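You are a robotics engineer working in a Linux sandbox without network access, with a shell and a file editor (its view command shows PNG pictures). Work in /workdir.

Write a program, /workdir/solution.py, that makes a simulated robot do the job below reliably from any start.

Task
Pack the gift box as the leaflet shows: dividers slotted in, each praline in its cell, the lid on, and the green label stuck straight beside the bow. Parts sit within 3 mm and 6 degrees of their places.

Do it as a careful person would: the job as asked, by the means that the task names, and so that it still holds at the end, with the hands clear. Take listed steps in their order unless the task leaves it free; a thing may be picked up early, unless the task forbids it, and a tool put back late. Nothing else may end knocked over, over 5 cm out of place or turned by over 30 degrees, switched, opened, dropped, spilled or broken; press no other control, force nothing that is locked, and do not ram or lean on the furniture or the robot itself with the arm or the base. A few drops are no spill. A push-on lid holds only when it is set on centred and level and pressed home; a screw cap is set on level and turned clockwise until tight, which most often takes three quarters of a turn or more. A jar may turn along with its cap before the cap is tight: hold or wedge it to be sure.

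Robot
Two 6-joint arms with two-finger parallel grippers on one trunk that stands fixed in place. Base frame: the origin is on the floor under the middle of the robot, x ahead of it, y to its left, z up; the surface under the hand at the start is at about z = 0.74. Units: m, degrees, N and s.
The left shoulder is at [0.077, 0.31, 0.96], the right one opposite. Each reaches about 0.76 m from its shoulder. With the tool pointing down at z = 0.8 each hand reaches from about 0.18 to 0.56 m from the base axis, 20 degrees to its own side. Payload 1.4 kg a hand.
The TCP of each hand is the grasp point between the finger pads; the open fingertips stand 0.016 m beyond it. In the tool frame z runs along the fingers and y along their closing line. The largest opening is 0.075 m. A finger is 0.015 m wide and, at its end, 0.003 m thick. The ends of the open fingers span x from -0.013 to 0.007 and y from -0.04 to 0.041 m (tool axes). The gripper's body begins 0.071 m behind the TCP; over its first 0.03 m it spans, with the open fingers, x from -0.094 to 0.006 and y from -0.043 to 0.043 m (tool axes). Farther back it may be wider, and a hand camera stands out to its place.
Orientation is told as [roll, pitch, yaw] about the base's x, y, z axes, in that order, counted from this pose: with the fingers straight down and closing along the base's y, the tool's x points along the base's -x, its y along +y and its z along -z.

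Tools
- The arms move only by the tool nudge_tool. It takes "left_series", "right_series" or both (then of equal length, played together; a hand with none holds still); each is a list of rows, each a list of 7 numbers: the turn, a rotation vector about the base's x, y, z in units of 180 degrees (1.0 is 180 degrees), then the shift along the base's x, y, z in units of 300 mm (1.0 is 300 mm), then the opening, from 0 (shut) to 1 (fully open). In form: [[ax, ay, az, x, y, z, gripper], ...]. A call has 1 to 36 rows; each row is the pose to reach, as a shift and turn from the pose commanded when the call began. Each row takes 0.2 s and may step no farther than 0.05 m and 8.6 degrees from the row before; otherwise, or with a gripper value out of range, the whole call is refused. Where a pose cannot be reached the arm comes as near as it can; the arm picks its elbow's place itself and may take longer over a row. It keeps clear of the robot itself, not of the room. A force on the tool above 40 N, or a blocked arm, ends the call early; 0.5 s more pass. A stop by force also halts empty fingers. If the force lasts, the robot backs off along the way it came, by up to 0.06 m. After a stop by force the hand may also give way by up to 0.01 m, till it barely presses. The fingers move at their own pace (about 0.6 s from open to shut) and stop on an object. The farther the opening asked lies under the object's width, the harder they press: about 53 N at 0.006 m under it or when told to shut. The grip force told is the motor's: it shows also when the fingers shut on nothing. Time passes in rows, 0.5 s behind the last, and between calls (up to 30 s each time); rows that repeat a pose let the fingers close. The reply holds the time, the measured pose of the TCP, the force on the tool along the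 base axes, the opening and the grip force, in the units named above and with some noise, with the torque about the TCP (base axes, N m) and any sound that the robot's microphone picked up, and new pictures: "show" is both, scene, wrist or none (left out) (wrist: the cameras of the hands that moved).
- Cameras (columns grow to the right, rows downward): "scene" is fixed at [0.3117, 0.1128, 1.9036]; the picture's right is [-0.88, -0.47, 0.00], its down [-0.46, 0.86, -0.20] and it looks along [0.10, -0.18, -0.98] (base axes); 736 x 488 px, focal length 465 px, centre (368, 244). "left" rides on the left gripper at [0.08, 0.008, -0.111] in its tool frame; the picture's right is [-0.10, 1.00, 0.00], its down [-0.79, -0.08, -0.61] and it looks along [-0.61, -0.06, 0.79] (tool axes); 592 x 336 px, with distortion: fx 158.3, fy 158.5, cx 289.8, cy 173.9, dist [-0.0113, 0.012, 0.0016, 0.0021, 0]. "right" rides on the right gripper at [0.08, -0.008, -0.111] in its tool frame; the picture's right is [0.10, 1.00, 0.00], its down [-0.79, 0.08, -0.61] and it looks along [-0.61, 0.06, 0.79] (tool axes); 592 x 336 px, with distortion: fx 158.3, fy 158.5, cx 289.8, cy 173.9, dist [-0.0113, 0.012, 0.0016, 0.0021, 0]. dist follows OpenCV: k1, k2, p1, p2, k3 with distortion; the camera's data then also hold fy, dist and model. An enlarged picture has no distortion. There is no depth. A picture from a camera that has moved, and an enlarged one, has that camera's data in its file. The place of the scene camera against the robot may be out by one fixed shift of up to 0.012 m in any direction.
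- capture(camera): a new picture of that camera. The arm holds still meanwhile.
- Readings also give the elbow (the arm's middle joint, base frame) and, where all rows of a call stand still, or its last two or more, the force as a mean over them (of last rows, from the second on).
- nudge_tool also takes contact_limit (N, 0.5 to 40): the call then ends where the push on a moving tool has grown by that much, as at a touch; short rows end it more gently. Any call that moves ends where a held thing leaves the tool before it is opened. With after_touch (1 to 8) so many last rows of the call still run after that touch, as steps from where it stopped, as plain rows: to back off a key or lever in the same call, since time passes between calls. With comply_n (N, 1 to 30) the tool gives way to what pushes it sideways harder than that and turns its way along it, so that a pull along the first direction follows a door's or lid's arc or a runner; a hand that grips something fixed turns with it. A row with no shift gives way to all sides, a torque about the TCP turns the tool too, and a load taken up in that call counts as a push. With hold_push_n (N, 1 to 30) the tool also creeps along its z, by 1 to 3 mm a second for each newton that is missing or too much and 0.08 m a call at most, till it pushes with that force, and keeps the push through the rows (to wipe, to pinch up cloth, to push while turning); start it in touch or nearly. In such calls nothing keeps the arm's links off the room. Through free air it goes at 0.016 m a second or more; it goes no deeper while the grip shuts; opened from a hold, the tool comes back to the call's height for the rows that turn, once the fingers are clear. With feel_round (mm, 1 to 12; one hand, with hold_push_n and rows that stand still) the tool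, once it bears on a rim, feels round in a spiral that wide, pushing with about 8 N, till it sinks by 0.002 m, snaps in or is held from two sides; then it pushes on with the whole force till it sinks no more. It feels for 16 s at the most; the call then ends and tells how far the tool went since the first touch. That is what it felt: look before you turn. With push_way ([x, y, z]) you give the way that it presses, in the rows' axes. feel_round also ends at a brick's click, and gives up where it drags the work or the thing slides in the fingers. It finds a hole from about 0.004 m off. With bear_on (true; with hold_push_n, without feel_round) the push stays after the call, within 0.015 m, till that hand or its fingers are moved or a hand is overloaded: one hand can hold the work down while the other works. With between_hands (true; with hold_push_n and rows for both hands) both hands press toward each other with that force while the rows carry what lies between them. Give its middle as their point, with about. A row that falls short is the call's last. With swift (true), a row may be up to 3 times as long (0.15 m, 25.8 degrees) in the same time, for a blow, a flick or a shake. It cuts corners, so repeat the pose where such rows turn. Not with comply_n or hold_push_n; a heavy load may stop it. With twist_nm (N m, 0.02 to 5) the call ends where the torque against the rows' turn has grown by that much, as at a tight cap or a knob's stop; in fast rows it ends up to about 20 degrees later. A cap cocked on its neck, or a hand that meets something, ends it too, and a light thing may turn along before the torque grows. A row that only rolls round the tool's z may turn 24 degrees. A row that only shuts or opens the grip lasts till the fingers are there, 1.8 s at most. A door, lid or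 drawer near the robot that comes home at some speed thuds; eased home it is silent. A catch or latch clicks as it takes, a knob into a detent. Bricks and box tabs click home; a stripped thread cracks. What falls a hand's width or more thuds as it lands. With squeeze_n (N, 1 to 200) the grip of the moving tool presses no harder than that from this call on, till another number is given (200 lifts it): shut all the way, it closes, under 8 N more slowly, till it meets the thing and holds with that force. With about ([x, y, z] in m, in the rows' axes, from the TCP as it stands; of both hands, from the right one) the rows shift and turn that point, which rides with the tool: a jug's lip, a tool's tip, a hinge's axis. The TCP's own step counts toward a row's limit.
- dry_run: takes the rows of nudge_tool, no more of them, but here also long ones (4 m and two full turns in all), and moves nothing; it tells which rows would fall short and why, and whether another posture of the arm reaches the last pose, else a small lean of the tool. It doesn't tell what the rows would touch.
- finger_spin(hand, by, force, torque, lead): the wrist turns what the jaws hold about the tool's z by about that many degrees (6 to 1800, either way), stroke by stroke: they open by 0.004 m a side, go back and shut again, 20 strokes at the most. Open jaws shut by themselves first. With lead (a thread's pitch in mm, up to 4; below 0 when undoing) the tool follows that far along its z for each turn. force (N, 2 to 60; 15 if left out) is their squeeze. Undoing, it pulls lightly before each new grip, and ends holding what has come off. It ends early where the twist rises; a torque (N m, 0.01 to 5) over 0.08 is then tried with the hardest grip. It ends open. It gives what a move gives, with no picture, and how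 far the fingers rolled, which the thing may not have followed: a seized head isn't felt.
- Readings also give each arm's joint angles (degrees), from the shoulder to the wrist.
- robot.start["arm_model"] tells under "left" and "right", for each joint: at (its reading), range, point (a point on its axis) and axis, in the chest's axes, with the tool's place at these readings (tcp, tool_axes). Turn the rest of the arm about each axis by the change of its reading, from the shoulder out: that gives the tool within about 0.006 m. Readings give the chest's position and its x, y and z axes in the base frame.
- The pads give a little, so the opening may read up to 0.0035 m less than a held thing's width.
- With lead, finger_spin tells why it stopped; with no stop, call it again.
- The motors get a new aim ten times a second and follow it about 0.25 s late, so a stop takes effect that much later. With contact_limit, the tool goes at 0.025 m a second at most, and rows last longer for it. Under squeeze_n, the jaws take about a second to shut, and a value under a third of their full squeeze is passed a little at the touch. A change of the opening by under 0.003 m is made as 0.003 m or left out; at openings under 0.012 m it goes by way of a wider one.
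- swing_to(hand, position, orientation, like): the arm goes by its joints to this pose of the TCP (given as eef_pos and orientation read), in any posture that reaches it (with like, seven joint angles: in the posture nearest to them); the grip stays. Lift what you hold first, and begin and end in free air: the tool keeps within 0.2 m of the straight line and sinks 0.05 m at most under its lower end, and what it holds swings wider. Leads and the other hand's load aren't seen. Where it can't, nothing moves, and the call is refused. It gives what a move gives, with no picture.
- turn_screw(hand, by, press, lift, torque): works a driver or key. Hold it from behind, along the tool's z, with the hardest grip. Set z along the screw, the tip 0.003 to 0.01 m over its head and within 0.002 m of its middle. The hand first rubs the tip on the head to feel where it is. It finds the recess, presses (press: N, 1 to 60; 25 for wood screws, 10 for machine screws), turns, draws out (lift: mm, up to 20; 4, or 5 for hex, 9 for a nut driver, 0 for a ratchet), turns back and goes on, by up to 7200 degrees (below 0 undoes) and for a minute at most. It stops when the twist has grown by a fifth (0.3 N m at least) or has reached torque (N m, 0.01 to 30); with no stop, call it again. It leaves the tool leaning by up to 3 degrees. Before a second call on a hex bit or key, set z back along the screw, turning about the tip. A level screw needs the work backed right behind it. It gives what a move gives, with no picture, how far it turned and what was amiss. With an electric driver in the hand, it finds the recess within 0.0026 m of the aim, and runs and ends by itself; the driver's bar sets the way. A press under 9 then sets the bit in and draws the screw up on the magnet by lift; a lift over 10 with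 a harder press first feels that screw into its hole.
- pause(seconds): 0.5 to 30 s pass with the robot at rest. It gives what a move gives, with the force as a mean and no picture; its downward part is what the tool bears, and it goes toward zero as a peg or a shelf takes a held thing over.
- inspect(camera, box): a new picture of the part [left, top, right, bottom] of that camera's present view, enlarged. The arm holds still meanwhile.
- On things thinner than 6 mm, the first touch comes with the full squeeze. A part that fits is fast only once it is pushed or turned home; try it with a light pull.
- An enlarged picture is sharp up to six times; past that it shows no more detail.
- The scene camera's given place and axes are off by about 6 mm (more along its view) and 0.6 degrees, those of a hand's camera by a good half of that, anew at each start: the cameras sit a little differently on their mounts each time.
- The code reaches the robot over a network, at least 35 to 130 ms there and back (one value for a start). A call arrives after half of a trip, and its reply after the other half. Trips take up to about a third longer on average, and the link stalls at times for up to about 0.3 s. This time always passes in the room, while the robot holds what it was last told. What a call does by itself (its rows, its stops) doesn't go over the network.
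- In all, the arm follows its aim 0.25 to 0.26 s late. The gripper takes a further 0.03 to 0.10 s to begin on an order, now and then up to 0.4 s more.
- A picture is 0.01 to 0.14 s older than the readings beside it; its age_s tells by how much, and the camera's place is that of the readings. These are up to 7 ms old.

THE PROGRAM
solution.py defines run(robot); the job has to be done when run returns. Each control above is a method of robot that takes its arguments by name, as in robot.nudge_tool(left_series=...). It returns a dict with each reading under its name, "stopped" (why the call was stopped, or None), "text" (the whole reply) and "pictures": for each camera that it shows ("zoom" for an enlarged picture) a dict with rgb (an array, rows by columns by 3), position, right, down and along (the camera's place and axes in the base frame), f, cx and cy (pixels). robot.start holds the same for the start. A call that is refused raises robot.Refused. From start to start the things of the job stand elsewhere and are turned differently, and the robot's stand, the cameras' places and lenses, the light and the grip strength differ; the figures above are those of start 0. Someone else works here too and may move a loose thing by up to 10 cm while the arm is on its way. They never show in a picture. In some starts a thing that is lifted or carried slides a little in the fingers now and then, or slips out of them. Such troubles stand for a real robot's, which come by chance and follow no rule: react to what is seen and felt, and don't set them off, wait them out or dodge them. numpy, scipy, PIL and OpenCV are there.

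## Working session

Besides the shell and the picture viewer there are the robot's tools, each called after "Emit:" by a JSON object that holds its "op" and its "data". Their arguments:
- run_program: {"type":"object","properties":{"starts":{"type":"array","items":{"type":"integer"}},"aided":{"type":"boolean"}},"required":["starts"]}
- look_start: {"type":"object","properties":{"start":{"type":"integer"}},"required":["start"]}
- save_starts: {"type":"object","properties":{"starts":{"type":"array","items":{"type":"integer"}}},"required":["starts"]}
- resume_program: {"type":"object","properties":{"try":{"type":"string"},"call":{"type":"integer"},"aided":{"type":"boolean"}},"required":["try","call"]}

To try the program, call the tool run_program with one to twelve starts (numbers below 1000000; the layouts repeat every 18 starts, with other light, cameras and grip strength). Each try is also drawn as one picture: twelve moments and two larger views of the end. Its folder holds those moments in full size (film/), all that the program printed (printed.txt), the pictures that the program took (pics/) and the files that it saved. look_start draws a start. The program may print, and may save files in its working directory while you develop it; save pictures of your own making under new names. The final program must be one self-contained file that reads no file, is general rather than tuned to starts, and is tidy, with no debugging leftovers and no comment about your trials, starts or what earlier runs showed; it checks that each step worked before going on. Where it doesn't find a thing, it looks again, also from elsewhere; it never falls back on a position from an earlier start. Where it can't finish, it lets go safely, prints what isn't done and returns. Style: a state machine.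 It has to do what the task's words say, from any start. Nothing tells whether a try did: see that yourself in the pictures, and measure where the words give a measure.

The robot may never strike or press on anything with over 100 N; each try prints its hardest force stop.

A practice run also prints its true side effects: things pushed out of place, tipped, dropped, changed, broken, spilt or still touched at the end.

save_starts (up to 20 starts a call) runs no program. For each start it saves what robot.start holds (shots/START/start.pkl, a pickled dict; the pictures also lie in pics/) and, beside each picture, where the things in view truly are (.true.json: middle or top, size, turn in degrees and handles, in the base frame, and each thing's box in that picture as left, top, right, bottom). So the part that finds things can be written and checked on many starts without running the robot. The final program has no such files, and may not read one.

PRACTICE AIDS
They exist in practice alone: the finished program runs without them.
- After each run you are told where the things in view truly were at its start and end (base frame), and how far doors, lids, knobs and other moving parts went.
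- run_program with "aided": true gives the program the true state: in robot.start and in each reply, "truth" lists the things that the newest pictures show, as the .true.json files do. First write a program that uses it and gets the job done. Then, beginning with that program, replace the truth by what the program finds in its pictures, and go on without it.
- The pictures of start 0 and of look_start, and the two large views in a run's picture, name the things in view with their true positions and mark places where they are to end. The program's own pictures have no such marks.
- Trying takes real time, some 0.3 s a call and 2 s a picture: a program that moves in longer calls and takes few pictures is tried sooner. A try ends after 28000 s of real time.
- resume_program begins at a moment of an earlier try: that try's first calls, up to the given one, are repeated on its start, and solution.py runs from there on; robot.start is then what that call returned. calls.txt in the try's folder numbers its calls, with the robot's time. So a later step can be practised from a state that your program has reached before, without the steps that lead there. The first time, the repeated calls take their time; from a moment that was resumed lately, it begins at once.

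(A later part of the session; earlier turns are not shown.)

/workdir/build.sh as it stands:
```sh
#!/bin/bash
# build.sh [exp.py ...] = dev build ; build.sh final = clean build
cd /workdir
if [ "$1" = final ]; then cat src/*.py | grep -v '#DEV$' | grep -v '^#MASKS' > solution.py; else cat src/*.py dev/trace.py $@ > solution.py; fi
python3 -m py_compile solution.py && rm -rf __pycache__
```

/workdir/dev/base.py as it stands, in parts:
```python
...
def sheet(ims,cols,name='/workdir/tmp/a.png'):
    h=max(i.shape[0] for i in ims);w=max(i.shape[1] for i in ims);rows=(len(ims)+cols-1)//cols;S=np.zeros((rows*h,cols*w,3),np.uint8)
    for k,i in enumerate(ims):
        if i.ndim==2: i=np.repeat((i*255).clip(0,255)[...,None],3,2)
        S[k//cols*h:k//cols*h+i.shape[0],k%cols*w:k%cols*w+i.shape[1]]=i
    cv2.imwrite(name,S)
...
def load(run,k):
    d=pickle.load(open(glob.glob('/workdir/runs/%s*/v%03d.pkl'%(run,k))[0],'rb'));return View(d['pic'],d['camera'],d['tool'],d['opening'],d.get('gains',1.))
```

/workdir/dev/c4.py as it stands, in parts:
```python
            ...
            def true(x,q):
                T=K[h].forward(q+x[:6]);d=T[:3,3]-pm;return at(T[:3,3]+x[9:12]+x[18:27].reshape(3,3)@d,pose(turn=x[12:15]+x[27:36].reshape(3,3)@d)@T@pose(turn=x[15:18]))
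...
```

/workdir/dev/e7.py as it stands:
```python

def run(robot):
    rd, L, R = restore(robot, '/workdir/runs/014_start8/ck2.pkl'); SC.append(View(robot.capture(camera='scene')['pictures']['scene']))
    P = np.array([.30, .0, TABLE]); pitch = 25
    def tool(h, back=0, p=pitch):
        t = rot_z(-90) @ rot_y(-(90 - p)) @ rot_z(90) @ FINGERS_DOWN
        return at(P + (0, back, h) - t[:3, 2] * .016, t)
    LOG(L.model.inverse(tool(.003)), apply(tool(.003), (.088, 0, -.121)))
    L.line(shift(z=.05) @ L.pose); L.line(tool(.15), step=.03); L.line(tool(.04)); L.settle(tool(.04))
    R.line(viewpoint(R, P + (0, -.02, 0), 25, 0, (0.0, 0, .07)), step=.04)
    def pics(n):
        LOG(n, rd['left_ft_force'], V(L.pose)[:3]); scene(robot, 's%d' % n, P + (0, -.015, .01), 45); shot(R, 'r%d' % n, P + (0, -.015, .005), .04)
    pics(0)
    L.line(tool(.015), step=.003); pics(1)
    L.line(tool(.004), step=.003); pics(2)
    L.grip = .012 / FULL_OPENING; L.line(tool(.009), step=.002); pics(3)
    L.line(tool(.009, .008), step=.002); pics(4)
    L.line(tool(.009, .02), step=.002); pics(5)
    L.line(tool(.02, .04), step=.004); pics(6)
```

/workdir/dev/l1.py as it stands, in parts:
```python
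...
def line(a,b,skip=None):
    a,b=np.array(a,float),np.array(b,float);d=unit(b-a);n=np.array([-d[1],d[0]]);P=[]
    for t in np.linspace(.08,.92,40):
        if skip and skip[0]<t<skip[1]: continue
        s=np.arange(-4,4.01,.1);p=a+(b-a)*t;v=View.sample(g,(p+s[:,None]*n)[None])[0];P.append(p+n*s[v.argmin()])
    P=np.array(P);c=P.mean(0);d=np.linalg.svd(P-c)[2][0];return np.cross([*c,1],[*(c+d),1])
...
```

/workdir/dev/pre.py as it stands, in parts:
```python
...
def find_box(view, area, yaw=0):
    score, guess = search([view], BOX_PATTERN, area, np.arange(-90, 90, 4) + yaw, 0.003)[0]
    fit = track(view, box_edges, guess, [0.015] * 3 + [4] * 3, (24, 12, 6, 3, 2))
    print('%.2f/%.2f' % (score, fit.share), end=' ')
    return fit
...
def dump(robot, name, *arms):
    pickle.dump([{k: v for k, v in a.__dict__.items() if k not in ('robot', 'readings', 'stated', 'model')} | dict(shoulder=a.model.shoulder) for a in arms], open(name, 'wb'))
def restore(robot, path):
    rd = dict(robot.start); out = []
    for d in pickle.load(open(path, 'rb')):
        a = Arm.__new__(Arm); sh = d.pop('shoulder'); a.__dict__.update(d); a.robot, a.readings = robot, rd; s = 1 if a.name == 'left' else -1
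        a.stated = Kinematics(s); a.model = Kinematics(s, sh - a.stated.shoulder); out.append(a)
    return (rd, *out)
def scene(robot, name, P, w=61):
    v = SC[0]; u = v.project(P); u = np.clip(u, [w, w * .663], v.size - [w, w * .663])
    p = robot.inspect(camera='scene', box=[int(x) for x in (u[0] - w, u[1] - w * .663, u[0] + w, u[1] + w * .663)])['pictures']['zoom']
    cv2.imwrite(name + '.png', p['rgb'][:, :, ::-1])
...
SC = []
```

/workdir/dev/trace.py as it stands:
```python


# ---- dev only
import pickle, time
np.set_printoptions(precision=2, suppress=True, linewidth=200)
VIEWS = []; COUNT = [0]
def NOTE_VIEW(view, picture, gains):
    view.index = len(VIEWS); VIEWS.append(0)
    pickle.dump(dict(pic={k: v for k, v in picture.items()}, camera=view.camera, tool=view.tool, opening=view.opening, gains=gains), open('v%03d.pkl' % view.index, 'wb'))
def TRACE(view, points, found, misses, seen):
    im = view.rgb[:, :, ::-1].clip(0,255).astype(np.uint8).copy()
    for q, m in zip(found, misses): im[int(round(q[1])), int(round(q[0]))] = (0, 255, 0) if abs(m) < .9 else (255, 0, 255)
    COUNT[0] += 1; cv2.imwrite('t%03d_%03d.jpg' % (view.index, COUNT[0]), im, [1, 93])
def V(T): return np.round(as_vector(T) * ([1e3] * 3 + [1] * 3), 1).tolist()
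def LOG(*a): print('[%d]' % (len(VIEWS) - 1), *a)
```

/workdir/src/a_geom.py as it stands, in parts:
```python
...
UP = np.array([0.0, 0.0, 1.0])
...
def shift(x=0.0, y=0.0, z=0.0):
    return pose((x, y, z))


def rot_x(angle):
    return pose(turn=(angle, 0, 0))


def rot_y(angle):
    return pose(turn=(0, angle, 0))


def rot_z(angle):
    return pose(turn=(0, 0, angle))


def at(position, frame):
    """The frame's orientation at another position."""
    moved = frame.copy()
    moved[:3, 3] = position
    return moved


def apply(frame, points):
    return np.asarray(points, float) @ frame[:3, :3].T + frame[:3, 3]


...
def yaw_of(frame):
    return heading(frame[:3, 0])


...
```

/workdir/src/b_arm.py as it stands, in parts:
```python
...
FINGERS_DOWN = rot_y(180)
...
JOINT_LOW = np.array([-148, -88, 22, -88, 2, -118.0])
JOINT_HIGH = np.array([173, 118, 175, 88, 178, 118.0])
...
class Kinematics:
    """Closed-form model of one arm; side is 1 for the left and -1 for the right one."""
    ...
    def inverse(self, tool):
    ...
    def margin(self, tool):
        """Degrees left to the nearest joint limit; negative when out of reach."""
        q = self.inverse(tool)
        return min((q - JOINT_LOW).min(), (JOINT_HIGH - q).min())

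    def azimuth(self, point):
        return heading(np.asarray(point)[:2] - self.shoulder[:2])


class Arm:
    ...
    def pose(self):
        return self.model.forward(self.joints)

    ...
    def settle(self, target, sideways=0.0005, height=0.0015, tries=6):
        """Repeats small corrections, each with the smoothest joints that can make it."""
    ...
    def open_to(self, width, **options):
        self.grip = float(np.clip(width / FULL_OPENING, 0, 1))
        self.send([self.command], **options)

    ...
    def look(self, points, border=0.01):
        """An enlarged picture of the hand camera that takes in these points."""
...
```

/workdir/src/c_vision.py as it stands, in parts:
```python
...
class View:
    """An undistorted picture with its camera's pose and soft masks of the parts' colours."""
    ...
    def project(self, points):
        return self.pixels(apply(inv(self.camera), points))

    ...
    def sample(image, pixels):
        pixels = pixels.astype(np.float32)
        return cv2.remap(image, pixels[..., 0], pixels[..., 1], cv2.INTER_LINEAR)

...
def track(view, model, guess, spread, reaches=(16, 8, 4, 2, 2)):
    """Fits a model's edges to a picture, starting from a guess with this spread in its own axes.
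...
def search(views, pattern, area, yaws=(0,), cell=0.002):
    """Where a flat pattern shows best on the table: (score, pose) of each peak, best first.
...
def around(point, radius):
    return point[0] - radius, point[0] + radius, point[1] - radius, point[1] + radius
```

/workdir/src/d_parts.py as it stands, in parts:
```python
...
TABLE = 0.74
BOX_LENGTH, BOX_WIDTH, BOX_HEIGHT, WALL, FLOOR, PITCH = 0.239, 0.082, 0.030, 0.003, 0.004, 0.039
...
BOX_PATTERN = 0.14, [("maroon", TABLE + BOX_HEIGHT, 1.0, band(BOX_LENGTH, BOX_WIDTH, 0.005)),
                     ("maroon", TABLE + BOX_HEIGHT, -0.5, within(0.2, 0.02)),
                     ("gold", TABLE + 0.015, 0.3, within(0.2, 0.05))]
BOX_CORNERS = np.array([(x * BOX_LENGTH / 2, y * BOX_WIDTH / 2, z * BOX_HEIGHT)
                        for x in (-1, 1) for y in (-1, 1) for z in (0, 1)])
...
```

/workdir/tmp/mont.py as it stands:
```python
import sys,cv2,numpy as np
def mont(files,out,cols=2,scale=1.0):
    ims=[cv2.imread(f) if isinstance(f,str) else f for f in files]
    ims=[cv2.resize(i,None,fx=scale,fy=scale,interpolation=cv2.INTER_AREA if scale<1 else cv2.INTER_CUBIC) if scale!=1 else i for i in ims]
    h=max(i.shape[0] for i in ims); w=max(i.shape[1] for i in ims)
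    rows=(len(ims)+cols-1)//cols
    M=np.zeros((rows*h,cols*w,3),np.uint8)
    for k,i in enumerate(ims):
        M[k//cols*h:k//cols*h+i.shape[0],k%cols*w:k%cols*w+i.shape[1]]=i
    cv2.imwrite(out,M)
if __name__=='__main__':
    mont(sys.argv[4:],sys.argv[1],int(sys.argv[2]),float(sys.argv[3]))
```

Emit:
{"op": "resume_program", "data": {"try": "014_start8", "call": 60}}

```text
start 8: the program crashed; ended at 142 s after 8 calls; force stops 0; side effects: gb label is still touched; picture: runs/015_start8/film.png
truly, at the start (base frame, m): praline box middle [0.39, -0.141, 0.756], turned 58.0 degrees; long divider middle [0.587, -0.408, 0.752], turned -60.0 degrees; short divider middle [0.464, -0.364, 0.752], turned 30.0 degrees; short divider middle [0.49, -0.407, 0.752], turned 30.0 degrees; short divider middle [0.515, -0.45, 0.752], turned 30.0 degrees; short divider middle [0.54, -0.493, 0.752], turned 30.0 degrees; short divider middle [0.566, -0.536, 0.752], turned 30.0 degrees; dark dome praline middle [0.488, 0.151, 0.756], turned -90.0 degrees; dark dome praline middle [0.478, 0.096, 0.756], turned -87.0 degrees; white nut praline middle [0.666, 0.287, 0.749], turned 34.0 degrees; white nut praline middle [0.72, 0.213, 0.749], turned 92.0 degrees; square milk praline middle [0.466, 0.283, 0.755], turned -40.0 degrees; square milk praline middle [0.41, 0.111, 0.75], turned -170.0 degrees; pink fluted praline middle [0.577, 0.156, 0.756], turned 22.0 degrees; pink fluted praline middle [0.545, 0.094, 0.756], turned -90.0 degrees; green pistachio praline middle [0.692, 0.114, 0.75], turned 154.0 degrees
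truly, at the end (base frame, m): praline box middle [0.39, -0.141, 0.756], turned 58.0 degrees; long divider middle [0.587, -0.408, 0.752], turned -60.0 degrees; short divider middle [0.464, -0.364, 0.752], turned 30.0 degrees; short divider middle [0.49, -0.407, 0.752], turned 30.0 degrees; short divider middle [0.515, -0.45, 0.752], turned 30.0 degrees; short divider middle [0.54, -0.493, 0.752], turned 30.0 degrees; short divider middle [0.566, -0.536, 0.752], turned 30.0 degrees; dark dome praline middle [0.488, 0.151, 0.756], turned -90.0 degrees; dark dome praline middle [0.478, 0.096, 0.756], turned -87.0 degrees; white nut praline middle [0.666, 0.287, 0.749], turned 34.0 degrees; white nut praline middle [0.72, 0.213, 0.749], turned 92.0 degrees; square milk praline middle [0.41, 0.111, 0.75], turned -170.0 degrees; pink fluted praline middle [0.577, 0.156, 0.756], turned 22.0 degrees; pink fluted praline middle [0.545, 0.094, 0.756], turned -90.0 degrees; green pistachio praline middle [0.692, 0.114, 0.75], turned 154.0 degrees; green pistachio praline middle [0.627, 0.025, 0.75], turned -163.0 degrees
[0] [ 26.95  54.7  134.96 -53.84  36.11  50.26] [0.21 0.12 0.8 ]
Traceback (most recent call last):
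  File "solution.py", line 721, in run
    R.line(viewpoint(R, P + (0, -.02, 0), 25, 0, (0.0, 0, .07)), step=.04)
    ~~~~~~^^^^^^^^^^^^^^^^^^^^^^^^^^^^^^^^^^^^^^^^^^^^^^^^^^^^^^^^^^^^^^^^
  File "solution.py", line 245, in line
    distance, angle = gap(last, target)
                      ~~~^^^^^^^^^^^^^^
  File "solution.py", line 80, in gap
    return norm(a[:3, 3] - b[:3, 3]), norm(rotation_vector(b @ inv(a)))
                           ~^^^^^^^
TypeError: 'NoneType' object is not subscriptable
```

```bash
cd /workdir; sed -i 's/R.line(viewpoint(R, P + (0, -.02, 0), 25, 0, (0.0, 0, .07)), step=.04)/R.line(R.facing((.31, -.08, .86), 25, 30), step=.04)/' dev/e7.py; ./build.sh dev/pre.py dev/e7.py && python3 -c "
exec(open('dev/base.py').read())
k=Kinematics(-1);t=at((.31,-.08,.86),rot_z(k.azimuth((.31,-.08)))@rot_y(-25)@rot_z(30)@FINGERS_DOWN);print(k.inverse(t),k.margin(t),apply(t,(.088,0,-.121)))"
```

```text
[ 45.58   6.47 127.89  20.7   91.79 -26.16] 47.1138455538057 [ 0.25 -0.19  0.94]
```

Emit:
{"op": "resume_program", "data": {"try": "014_start8", "call": 60}}

```text
start 8: the program ran to its end; ended at 157 s after 26 calls; force stops 0; side effects: none; picture: runs/016_start8/film.png
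truly, at the start (base frame, m): praline box middle [0.39, -0.141, 0.756], turned 58.0 degrees; long divider middle [0.587, -0.408, 0.752], turned -60.0 degrees; short divider middle [0.464, -0.364, 0.752], turned 30.0 degrees; short divider middle [0.49, -0.407, 0.752], turned 30.0 degrees; short divider middle [0.515, -0.45, 0.752], turned 30.0 degrees; short divider middle [0.54, -0.493, 0.752], turned 30.0 degrees; short divider middle [0.566, -0.536, 0.752], turned 30.0 degrees; dark dome praline middle [0.488, 0.151, 0.756], turned -90.0 degrees; dark dome praline middle [0.478, 0.096, 0.756], turned -87.0 degrees; white nut praline middle [0.666, 0.287, 0.749], turned 34.0 degrees; white nut praline middle [0.72, 0.213, 0.749], turned 92.0 degrees; square milk praline middle [0.466, 0.283, 0.755], turned -40.0 degrees; square milk praline middle [0.41, 0.111, 0.75], turned -170.0 degrees; pink fluted praline middle [0.577, 0.156, 0.756], turned 22.0 degrees; pink fluted praline middle [0.545, 0.094, 0.756], turned -90.0 degrees; green pistachio praline middle [0.692, 0.114, 0.75], turned 154.0 degrees
truly, at the end (base frame, m): praline box middle [0.39, -0.141, 0.756], turned 58.0 degrees; long divider middle [0.587, -0.408, 0.752], turned -60.0 degrees; short divider middle [0.464, -0.364, 0.752], turned 30.0 degrees; short divider middle [0.49, -0.407, 0.752], turned 30.0 degrees; short divider middle [0.515, -0.45, 0.752], turned 30.0 degrees; short divider middle [0.54, -0.493, 0.752], turned 30.0 degrees; short divider middle [0.566, -0.536, 0.752], turned 30.0 degrees; dark dome praline middle [0.488, 0.151, 0.756], turned -90.0 degrees; dark dome praline middle [0.478, 0.096, 0.756], turned -87.0 degrees; white nut praline middle [0.666, 0.287,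 0.749], turned 34.0 degrees; white nut praline middle [0.72, 0.213, 0.749], turned 92.0 degrees; square milk praline middle [0.466, 0.283, 0.755], turned -40.0 degrees; square milk praline middle [0.412, 0.112, 0.75], turned -172.0 degrees; pink fluted praline middle [0.577, 0.156, 0.756], turned 22.0 degrees; pink fluted praline middle [0.545, 0.094, 0.756], turned -90.0 degrees; green pistachio praline middle [0.692, 0.114, 0.75], turned 154.0 degrees
[0] [ 26.95  54.7  134.96 -53.84  36.11  50.26] [0.21 0.12 0.8 ]
[0] 0 [0.3, -0.8, -0.9] [300.5, 14.4, 786.4]
[1] 1 [-0.8, -0.7, -0.2] [300.4, 14.2, 762.7]
[2] 2 [0.3, 1.8, 3.6] [301.1, 13.1, 756.8]
[3] 3 [-0.3, 1.3, 1.9] [301.1, 13.0, 761.5]
[4] 4 [0.0, -0.3, 1.2] [299.8, 19.8, 761.5]
[5] 5 [-1.0, -1.1, 1.2] [299.0, 32.1, 761.8]
[6] 6 [-0.1, -0.4, -1.4] [296.7, 56.0, 763.4]
```

```bash
cd /workdir; d=runs/016_start8; python3 tmp/mont.py tmp/a.png 4 0.62 $d/s0.png $d/s1.png $d/s2.png $d/s3.png $d/r0.png $d/r1.png $d/r2.png $d/r3.png $d/s4.png $d/s5.png $d/s6.png $d/s6.png $d/r4.png $d/r5.png $d/r6.png
```

```text
(no output)
```

View /workdir/tmp/a.png

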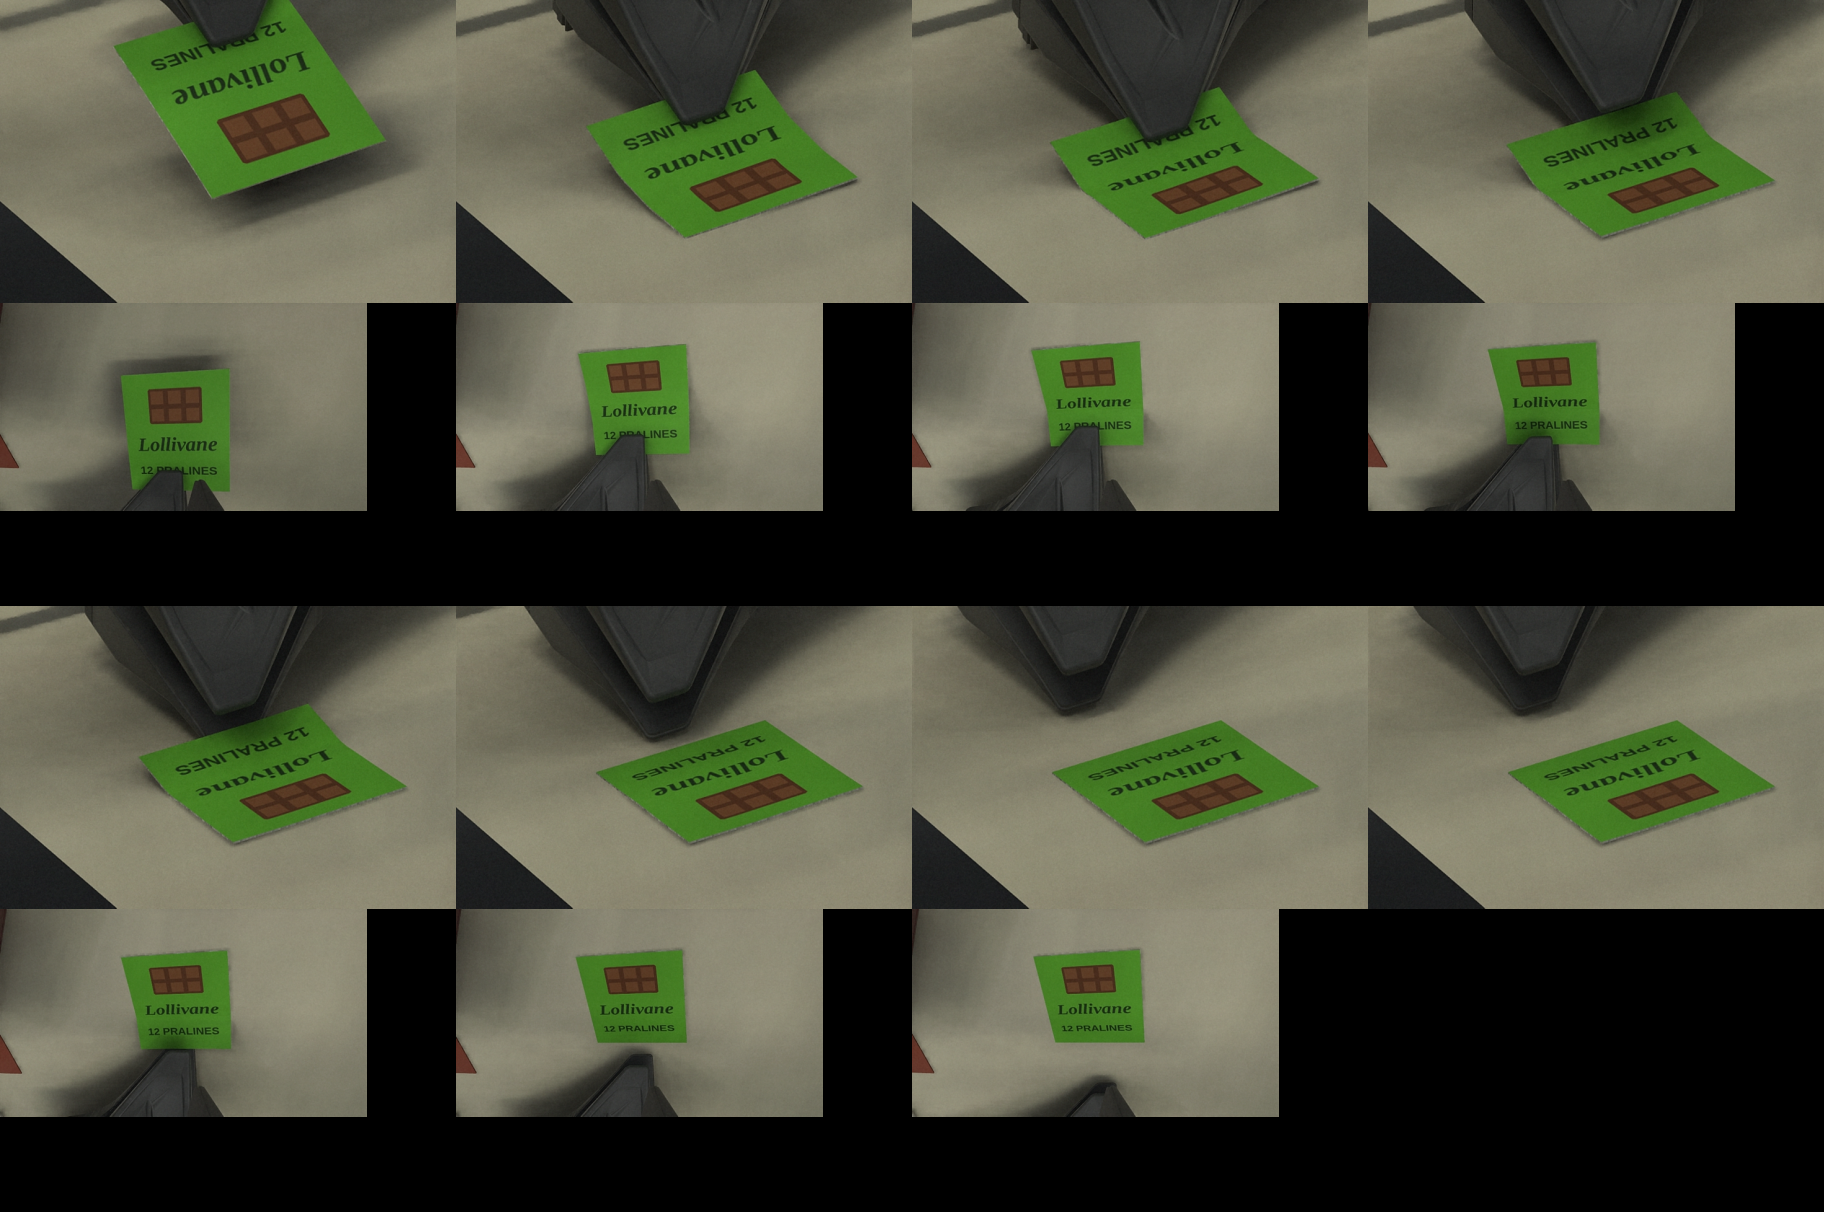

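```bash
cd /workdir
cat > dev/e8.py <<'EOF'

def run(robot):
    rd, L, R = restore(robot, '/workdir/runs/014_start8/ck2.pkl'); SC.append(View(robot.capture(camera='scene')['pictures']['scene']))
    box = pose((.3889, -.1389, TABLE), UP * 57.8)
    g = shift(.0195, BOX_WIDTH / 2 - WALL / 2, BOX_HEIGHT + .004) @ FINGERS_DOWN
    R.line(shift(z=.1) @ box @ g, step=.04); R.open_to(.025)
    f = find_box(R.look(apply(box, BOX_CORNERS), .03), around(box[:3, 3], .05), 58); LOG(V(f.pose)); box = pose(f.pose[:3, 3], UP * yaw_of(f.pose))
    R.line(box @ g, step=.01); R.settle(box @ g); scene(robot, 's0', box[:3, 3], 110)
    R.open_to(0); LOG(R.opening, rd['right_finger_force'])
    R.line(shift(z=.04) @ box @ g, step=.005); LOG(rd['right_ft_force']); scene(robot, 's1', box[:3, 3], 110)
    new = pose((.31, -.19, box[2, 3]), UP * 100)
    R.line(shift(z=.04) @ new @ g, step=.01); R.line(shift(z=.001) @ new @ g, step=.005); scene(robot, 's2', new[:3, 3], 110)
    R.open_to(.025); R.line(shift(z=.1) @ new @ g, step=.02); scene(robot, 's3', new[:3, 3], 110)
EOF
./build.sh dev/pre.py dev/e8.py && echo ok
```

```text
ok
```

Emit:
{"op": "resume_program", "data": {"try": "014_start8", "call": 60}}

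```text
start 8: the program ran to its end; ended at 157 s after 18 calls; force stops 0; side effects: gb label is still touched; picture: runs/017_start8/film.png
truly, at the start (base frame, m): praline box middle [0.39, -0.141, 0.756], turned 58.0 degrees; long divider middle [0.587, -0.408, 0.752], turned -60.0 degrees; short divider middle [0.464, -0.364, 0.752], turned 30.0 degrees; short divider middle [0.49, -0.407, 0.752], turned 30.0 degrees; short divider middle [0.515, -0.45, 0.752], turned 30.0 degrees; short divider middle [0.54, -0.493, 0.752], turned 30.0 degrees; short divider middle [0.566, -0.536, 0.752], turned 30.0 degrees; dark dome praline middle [0.488, 0.151, 0.756], turned -90.0 degrees; dark dome praline middle [0.478, 0.096, 0.756], turned -87.0 degrees; white nut praline middle [0.666, 0.287, 0.749], turned 34.0 degrees; white nut praline middle [0.72, 0.213, 0.749], turned 92.0 degrees; square milk praline middle [0.466, 0.283, 0.755], turned -40.0 degrees; square milk praline middle [0.41, 0.111, 0.75], turned -170.0 degrees; pink fluted praline middle [0.577, 0.156, 0.756], turned 22.0 degrees; pink fluted praline middle [0.545, 0.094, 0.756], turned -90.0 degrees; green pistachio praline middle [0.692, 0.114, 0.75], turned 154.0 degrees
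truly, at the end (base frame, m): praline box middle [0.311, -0.196, 0.755], turned 101.0 degrees; long divider middle [0.587, -0.408, 0.752], turned -60.0 degrees; short divider middle [0.464, -0.364, 0.752], turned 30.0 degrees; short divider middle [0.49, -0.407, 0.752], turned 30.0 degrees; short divider middle [0.515, -0.45, 0.752], turned 30.0 degrees; short divider middle [0.54, -0.493, 0.752], turned 30.0 degrees; short divider middle [0.566, -0.536, 0.752], turned 30.0 degrees; dark dome praline middle [0.488, 0.151, 0.756], turned -90.0 degrees; dark dome praline middle [0.478, 0.096, 0.756], turned -87.0 degrees; white nut praline middle [0.666, 0.287, 0.749], turned 34.0 degrees; white nut praline middle [0.72, 0.213, 0.749], turned 92.0 degrees; square milk praline middle [0.466, 0.283, 0.755], turned -40.0 degrees; square milk praline middle [0.41, 0.111, 0.75], turned -170.0 degrees; pink fluted praline middle [0.577, 0.156, 0.756], turned 22.0 degrees; pink fluted praline middle [0.545, 0.094, 0.756], turned -90.0 degrees; green pistachio praline middle [0.692, 0.114, 0.75], turned 154.0 degrees
0.69/0.62 [1] [387.8, -140.3, 740.5, -0.0, 0.1, 57.6]
[1] 0.0022 51.0
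[1] [0.0, -0.5, -1.5]
```

```bash
cd /workdir
cat > tmp/lay.py <<'EOF'
exec(open('/workdir/dev/base.py').read())
S=900
def px(p): return (int((.6-p[1])*S*.8),int((.85-p[0])*S*.8))
ims=[]
for s in range(18):
    things={}
    for f in sorted(glob.glob('/workdir/shots/%d/pics/*.true.json'%s)):
        d=json.load(open(f)); d=d if isinstance(d,list) else d.get('things',d)
        for t in d: things[(t['name'],tuple(np.round(t.get('middle',t.get('top')),3)))]=t
    ims.append(things)
print(list(ims[0].values())[0])
pickle.dump(ims,open('/workdir/tmp/lay.pkl','wb'))
EOF
python3 tmp/lay.py
```

```text
Traceback (most recent call last):
  File "/workdir/tmp/lay.py", line 9, in <module>
    for t in d: things[(t['name'],tuple(np.round(t.get('middle',t.get('top')),3)))]=t
                                        ~~~~~~~~^^^^^^^^^^^^^^^^^^^^^^^^^^^^^^^^
TypeError: unsupported operand type(s) for *: 'NoneType' and 'float'
```

```bash
cd /workdir; ls shots/0/pics; head -c 700 shots/0/pics/000_scene.true.json; ls dev tmp | tr '\n' ' '
```

```text
000_left.json
000_left.png
000_left.true.json
000_right.json
000_right.png
000_right.true.json
000_scene.json
000_scene.png
000_scene.true.json
{"time_s": 0.0, "things": [{"name": "praline box", "centre": [0.352, -0.109, 0.756], "size": [0.239, 0.082, 0.03], "yaw": -53.0, "tilt": 0, "foot_top_z": [0.74, 0.771], "box": [373, 209, 424, 306]}, {"name": "long divider", "centre": [0.544, -0.491, 0.752], "size": [0.232, 0.002, 0.016], "yaw": -93.0, "tilt": 0, "foot_top_z": [0.744, 0.76], "box": [377, 63, 422, 133]}, {"name": "short divider", "centre": [0.467, -0.386, 0.752], "size": [0.075, 0.002, 0.016], "yaw": -3.0, "tilt": 0, "foot_top_z": [0.744, 0.76], "box": [395, 134, 418, 148]}, {"name": "short divider", "centre": [0.464, -0.436, 0.752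], "size": [0.075, 0.002, 0.016], "yaw": -3.0, "tilt": 0, "foot_top_z": [0.744, 0.76], "box": [40dev: base.py c1.py c2.py c3.py c4.py c5.py c6.py c7.py col.py e1.py e2.py e3.py e4.py e5.py e6.py e7.py e8.py f1.py f2.py g1.py kin.py l1.py m1.py mk.sh pre.py sv.py t1.py t2.py t3.py t4.py t5.py trace.py vis0.py vis1.py xlib.py  tmp: D15.pkl D7.pkl a.png all0.png all1.png all2.png b.png fit_15_left0.png fit_15_left1.png fit_15_left10.png fit_15_left11.png fit_15_left12.png fit_15_left13.png fit_15_left2.png fit_15_left3.png fit_15_left4.png fit_15_left5.png fit_15_left6.png fit_15_left7.png fit_15_left8.png fit_15_left9.png fit_15_right10.png fit_15_right11.png fit_15_right12.png fit_15_right13.png fit_15_right3.png fit_15_right4.png fit_15_right5.png fit_15_right6.png fit_15_right7.png fit_15_right8.png fit_15_right9.png fit_7_left0.png fit_7_left1.png fit_7_left10.png fit_7_left11.png fit_7_left12.png fit_7_left13.png fit_7_left2.png fit_7_left3.png fit_7_left4.png fit_7_left5.png fit_7_left6.png fit_7_left7.png fit_7_left8.png fit_7_left9.png fit_7_right0.png fit_7_right1.png fit_7_right10.png fit_7_right11.png fit_7_right12.png fit_7_right13.png fit_7_right2.png fit_7_right3.png fit_7_right4.png fit_7_right5.png fit_7_right6.png fit_7_right7.png fit_7_right8.png fit_7_right9.png fit_a1.png fit_b1.png fit_c1.png fit_d1.png fit_e1.png fit_f1.png fit_g1.png fits.pkl lay.py mont.py 
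```

```bash
cd /workdir; cat > tmp/lay.py <<'EOF'
exec(open('/workdir/dev/base.py').read())
K=330
def px(p): return (int((.55-p[1])*K),int((.85-p[0])*K))
ims=[];A=[]
for s in range(18):
    things={}
    for f in sorted(glob.glob('/workdir/shots/%d/pics/*.true.json'%s)):
        for t in json.load(open(f))['things']: things[(t['name'],tuple(t['centre']))]=t
    A.append(list(things.values()))
    st=pickle.load(open('/workdir/shots/%d/start.pkl'%s,'rb'));v=View(st['pictures']['scene'])
    x,y=np.meshgrid(.85-np.arange(int(.7*K))/K,.55-np.arange(int(1.25*K))/K,indexing='ij')
    im=v.sample(v.rgb,v.project(np.stack([x,y,x*0+.75],-1)))[:,:,::-1].clip(0,255).astype(np.uint8).copy()
    for t in things.values():
        T=pose(t['centre'],UP*t['yaw']);c=apply(T,np.array([(1,1,0),(1,-1,0),(-1,-1,0),(-1,1,0)])*t['size']/2)
        cv2.polylines(im,[np.array([px(p) for p in c])],True,(255,255,0),1)
    for sd in (1,-1): cv2.circle(im,px((.06,.3*sd)),int(.46*K),(255,255,255),1)
    cv2.putText(im,str(s),(5,20),0,.6,(0,255,255),2);ims.append(im)
sheet(ims,4)
pickle.dump(A,open('/workdir/tmp/lay.pkl','wb'))
P=np.array([t['centre'] for a in A for t in a if 'praline' in t['name'] and 'box' not in t['name']]);print(P.min(0),P.max(0))
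print(sorted([(round(p[0],2),round(p[1],2)) for p in P.tolist() if p[0]<.43 or p[1]<.03]))
EOF
python3 tmp/lay.py
```

```text
[ 0.29 -0.09  0.75] [0.79 0.47 0.76]
[(0.29, -0.07), (0.3, 0.16), (0.31, 0.19), (0.31, 0.35), (0.32, 0.09), (0.32, 0.14), (0.32, 0.16), (0.32, 0.23), (0.33, 0.29), (0.33, 0.33), (0.35, 0.2), (0.35, 0.47), (0.36, 0.11), (0.37, 0.13), (0.37, 0.17), (0.38, 0.06), (0.38, 0.09), (0.38, 0.1), (0.38, 0.11), (0.38, 0.23), (0.39, -0.05), (0.39, 0.03), (0.39, 0.15), (0.4, 0.06), (0.4, 0.12), (0.4, 0.13), (0.4, 0.14), (0.4, 0.26), (0.4, 0.32), (0.41, -0.06), (0.41, 0.11), (0.41, 0.11), (0.41, 0.14), (0.42, -0.04), (0.42, 0.15), (0.42, 0.19), (0.42, 0.24), (0.42, 0.28), (0.42, 0.42), (0.43, -0.02), (0.47, 0.02), (0.53, -0.09), (0.53, -0.03), (0.55, 0.02)]
```

View /workdir/tmp/a.png

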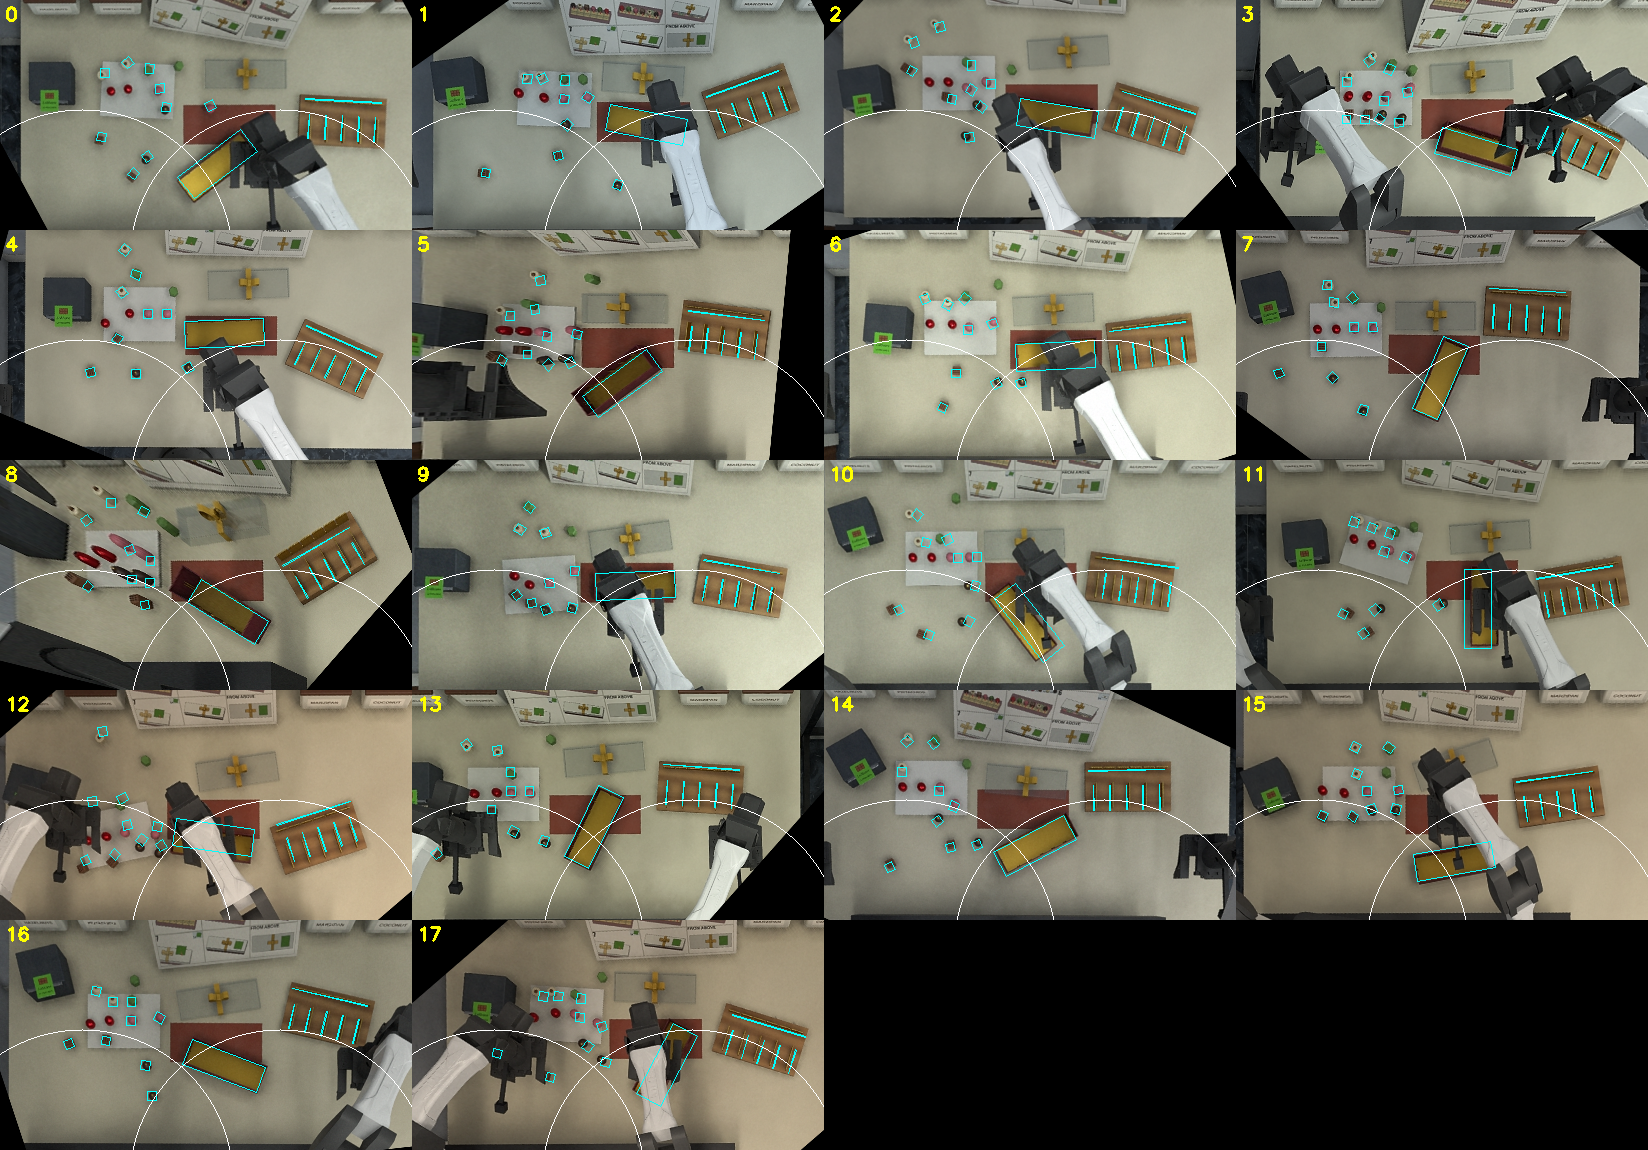

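```bash
cd /workdir; ls runs/006_start8/*.png | tr '\n' ' '; ls runs/006_start8/pics | wc -l; cat dev/sv.py; cat > tmp/r.py <<'EOF'
exec(open('/workdir/dev/base.py').read())
A=pickle.load(open('/workdir/tmp/lay.pkl','rb'));k=Kinematics(-1)
for s,a in enumerate(A):
    t=[t for t in a if t['name']=='long divider'][0];T=pose(t['centre'],UP*t['yaw']);out=[]
    for lean in (0,5,10):
      best=max((k.inverse(G)[2] if k.margin(G)>-30 and min(k.inverse(G)[[0,1,3,4,5]]-JOINT_LOW[[0,1,3,4,5]])>5 and min(-k.inverse(G)[[0,1,3,4,5]]+JOINT_HIGH[[0,1,3,4,5]])>5 else 999)*1.0 if 0 else k.inverse(G)[2]*-1 if k.margin(G)>3 else -999 for x in (-.06,-.02,.02,.06) for f in (0,180) for ti in range(-30,41,5) for l in (-lean,lean) for G in [T@shift(x)@rot_z(f)@rot_x(l)@rot_y(-ti)@shift(z=.016)@FINGERS_DOWN]) if 0 else max(k.inverse(G)[2] if k.margin(G)>-10 else -1 for x in (-.06,-.02,.02,.06) for f in (0,180) for ti in range(-30,41,5) for l in (-lean,lean) for G in [T@shift(x)@rot_z(f)@rot_x(l)@rot_y(-ti)@shift(z=.016)@FINGERS_DOWN])
      out.append(round(best))
    print(s,t['centre'],t['yaw'],'perp %.3f'%abs((np.array(t['centre'])-k.shoulder)@T[:3,1]),out)
EOF
python3 tmp/r.py
```

```text
runs/006_start8/d0.png runs/006_start8/d1.png runs/006_start8/disp.png runs/006_start8/fa.png runs/006_start8/fb.png runs/006_start8/film.png runs/006_start8/l0.png runs/006_start8/lid.png runs/006_start8/own1.png runs/006_start8/own2.png runs/006_start8/p0.png runs/006_start8/pr1.png runs/006_start8/pr2.png runs/006_start8/r0.png runs/006_start8/rack1.png runs/006_start8/rack2.png 36
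exec(open('/workdir/dev/base.py').read())
run=sys.argv[1];ks=[int(k) for k in sys.argv[3:]]
sheet([load(run,k).rgb[:,:,::-1].clip(0,255).astype(np.uint8) for k in ks],int(sys.argv[2]))
0 [0.544, -0.491, 0.752] -93.0 perp 0.493 [62, 73, 81]
1 [0.596, -0.452, 0.752] -70.0 perp 0.452 [77, 84, 90]
2 [0.539, -0.466, 0.752] -107.0 perp 0.507 [52, 65, 76]
3 [0.469, -0.505, 0.752] -114.0 perp 0.457 [78, 87, 94]
4 [0.512, -0.485, 0.752] -114.0 perp 0.488 [63, 74, 83]
5 [0.59, -0.403, 0.752] -97.0 perp 0.539 [14, 46, 60]
6 [0.557, -0.431, 0.752] -83.0 perp 0.477 [70, 79, 88]
7 [0.667, -0.334, 0.752] -93.0 perp 0.608 [14, 14, 14]
8 [0.587, -0.408, 0.752] -60.0 perp 0.402 [92, 98, 103]
9 [0.526, -0.449, 0.752] -100.0 perp 0.485 [67, 76, 85]
10 [0.538, -0.41, 0.752] -98.0 perp 0.489 [64, 74, 83]
11 [0.509, -0.476, 0.752] -80.0 perp 0.412 [96, 102, 108]
12 [0.476, -0.4, 0.752] -72.0 perp 0.365 [111, 117, 123]
13 [0.616, -0.327, 0.752] -94.0 perp 0.557 [14, 21, 48]
14 [0.607, -0.366, 0.752] -89.0 perp 0.546 [14, 40, 56]
15 [0.587, -0.415, 0.752] -82.0 perp 0.506 [55, 67, 76]
16 [0.616, -0.45, 0.752] -103.0 perp 0.575 [14, 14, 29]
17 [0.529, -0.532, 0.752] -107.0 perp 0.516 [48, 61, 72]
```

```bash
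cd /workdir; d=runs/006_start8; python3 tmp/mont.py tmp/a.png 2 1 $d/rack1.png $d/rack2.png $d/pr1.png $d/pr2.png $d/lid.png $d/r0.png
```

```text
(no output)
```

View /workdir/tmp/a.png

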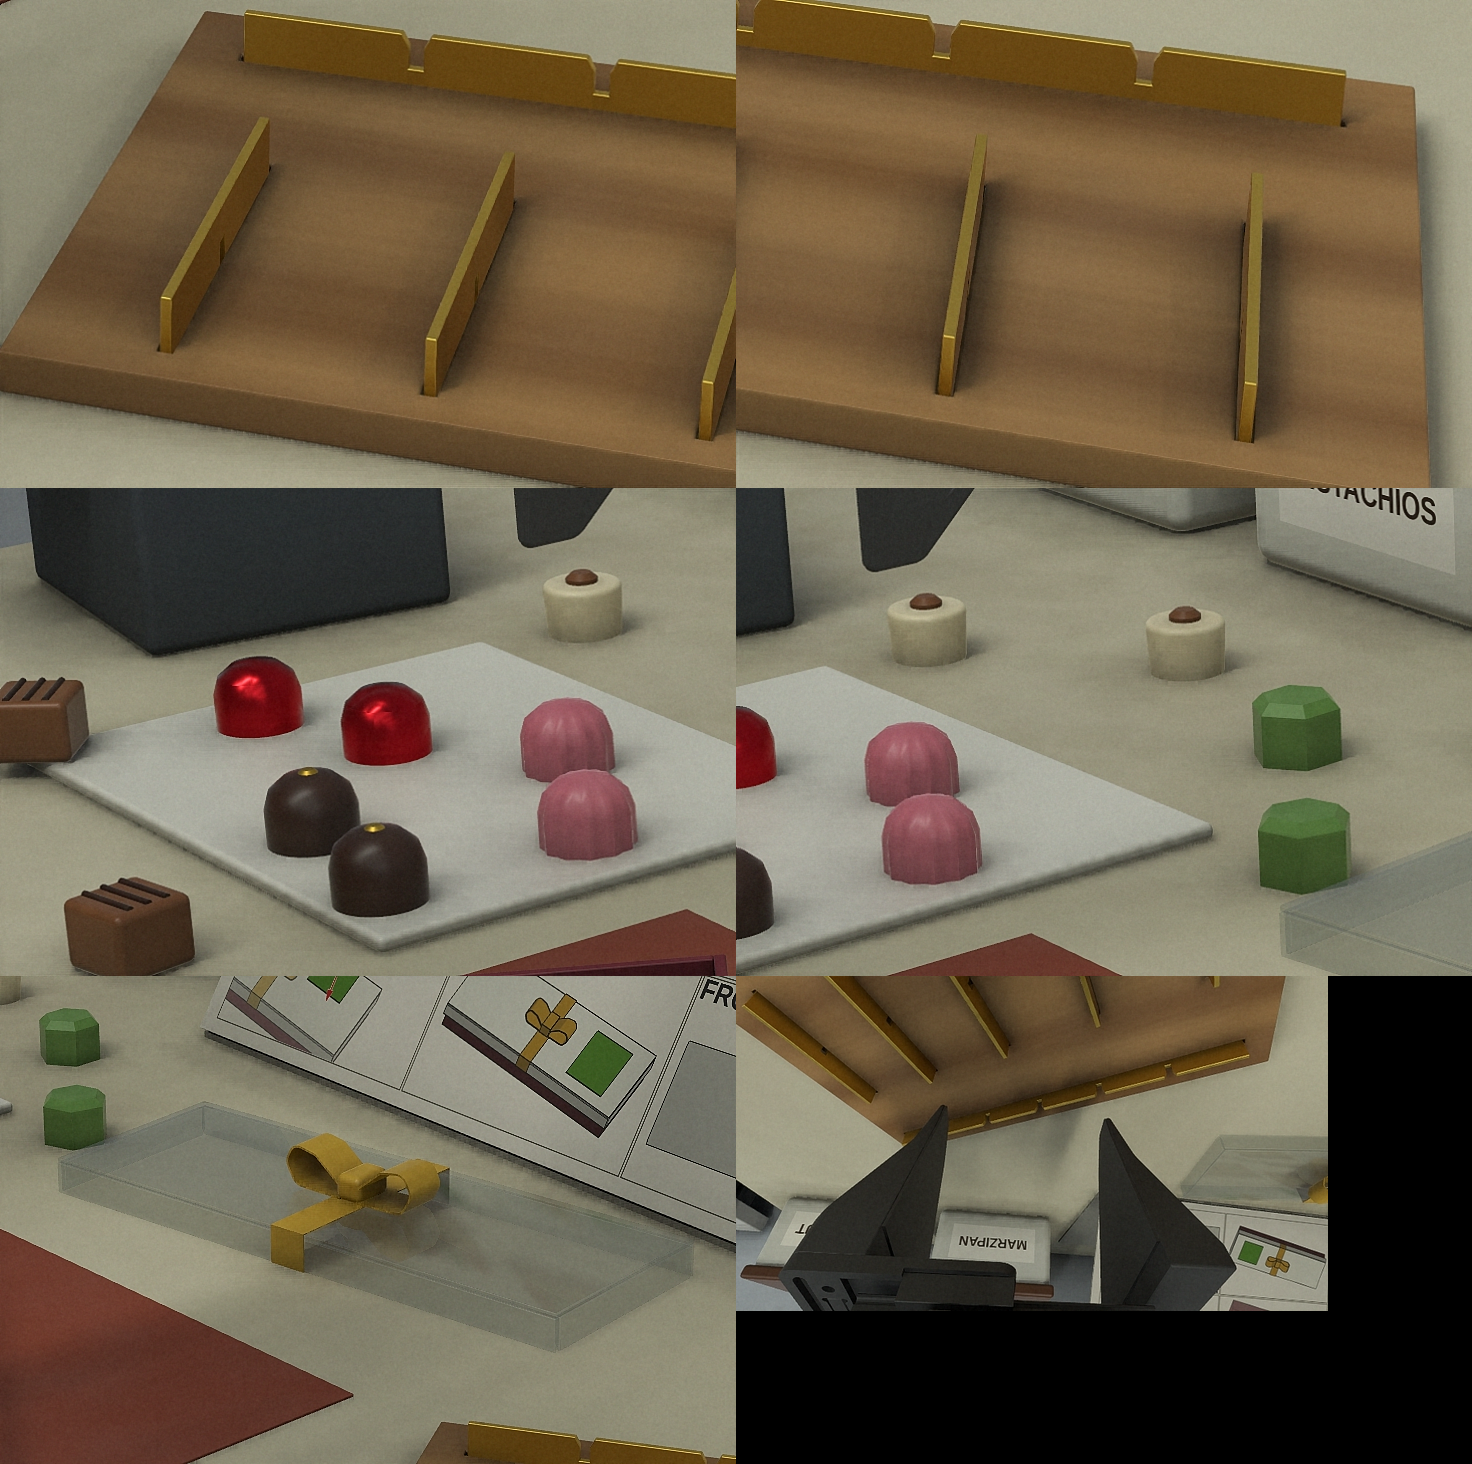

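```bash
cd /workdir
cat > tmp/c.py <<'EOF'
exec(open('/workdir/dev/base.py').read())
box=pose((.3889,-.1389,TABLE),UP*57.8)
for k in range(3,8):
    v=load('014_start8',k);sc,g=search([v],BOX_PATTERN,around(box[:3,3],.12),np.arange(-90,90,4)+58,.003)[0]
    f=track(v,box_edges,g,[.015]*3+[4]*3,(24,12,6,3,2));print(k,V(f.pose),round(f.share,2),np.sqrt(np.diag(f.covariance))*([1e3]*3+[1]*3),Kinematics(-1).inverse(v.tool))
EOF
python3 tmp/c.py
```

```text
3 [390.8, -134.5, 741.3, 1.2, -1.8, 57.8] 0.79 [0.11 0.12 0.28 0.18 0.13 0.06] [ 27.01   8.74 105.74  55.81  90.09   0.11]
4 [391.3, -133.2, 742.8, 0.9, -1.8, 58.5] 0.72 [0.12 0.18 0.21 0.08 0.08 0.07] [ 23.56 -26.99 142.18  34.21  88.26  46.85]
5 [389.7, -133.2, 740.8, 1.5, -1.4, 57.9] 0.61 [0.12 0.19 0.43 0.39 0.2  0.07] [ 28.79  15.74  95.97  63.43  90.34 -53.03]
6 [389.6, -132.6, 743.2, 1.0, -1.6, 58.6] 0.63 [0.27 0.15 0.27 0.17 0.08 0.06] [ 30.34 -34.8  150.62  29.12  91.8  -32.61]
7 [391.1, -133.9, 740.9, 1.0, -1.7, 57.6] 0.76 [0.08 0.11 0.22 0.13 0.16 0.07] [25.89 15.48 91.72 67.78 89.93 33.39]
```

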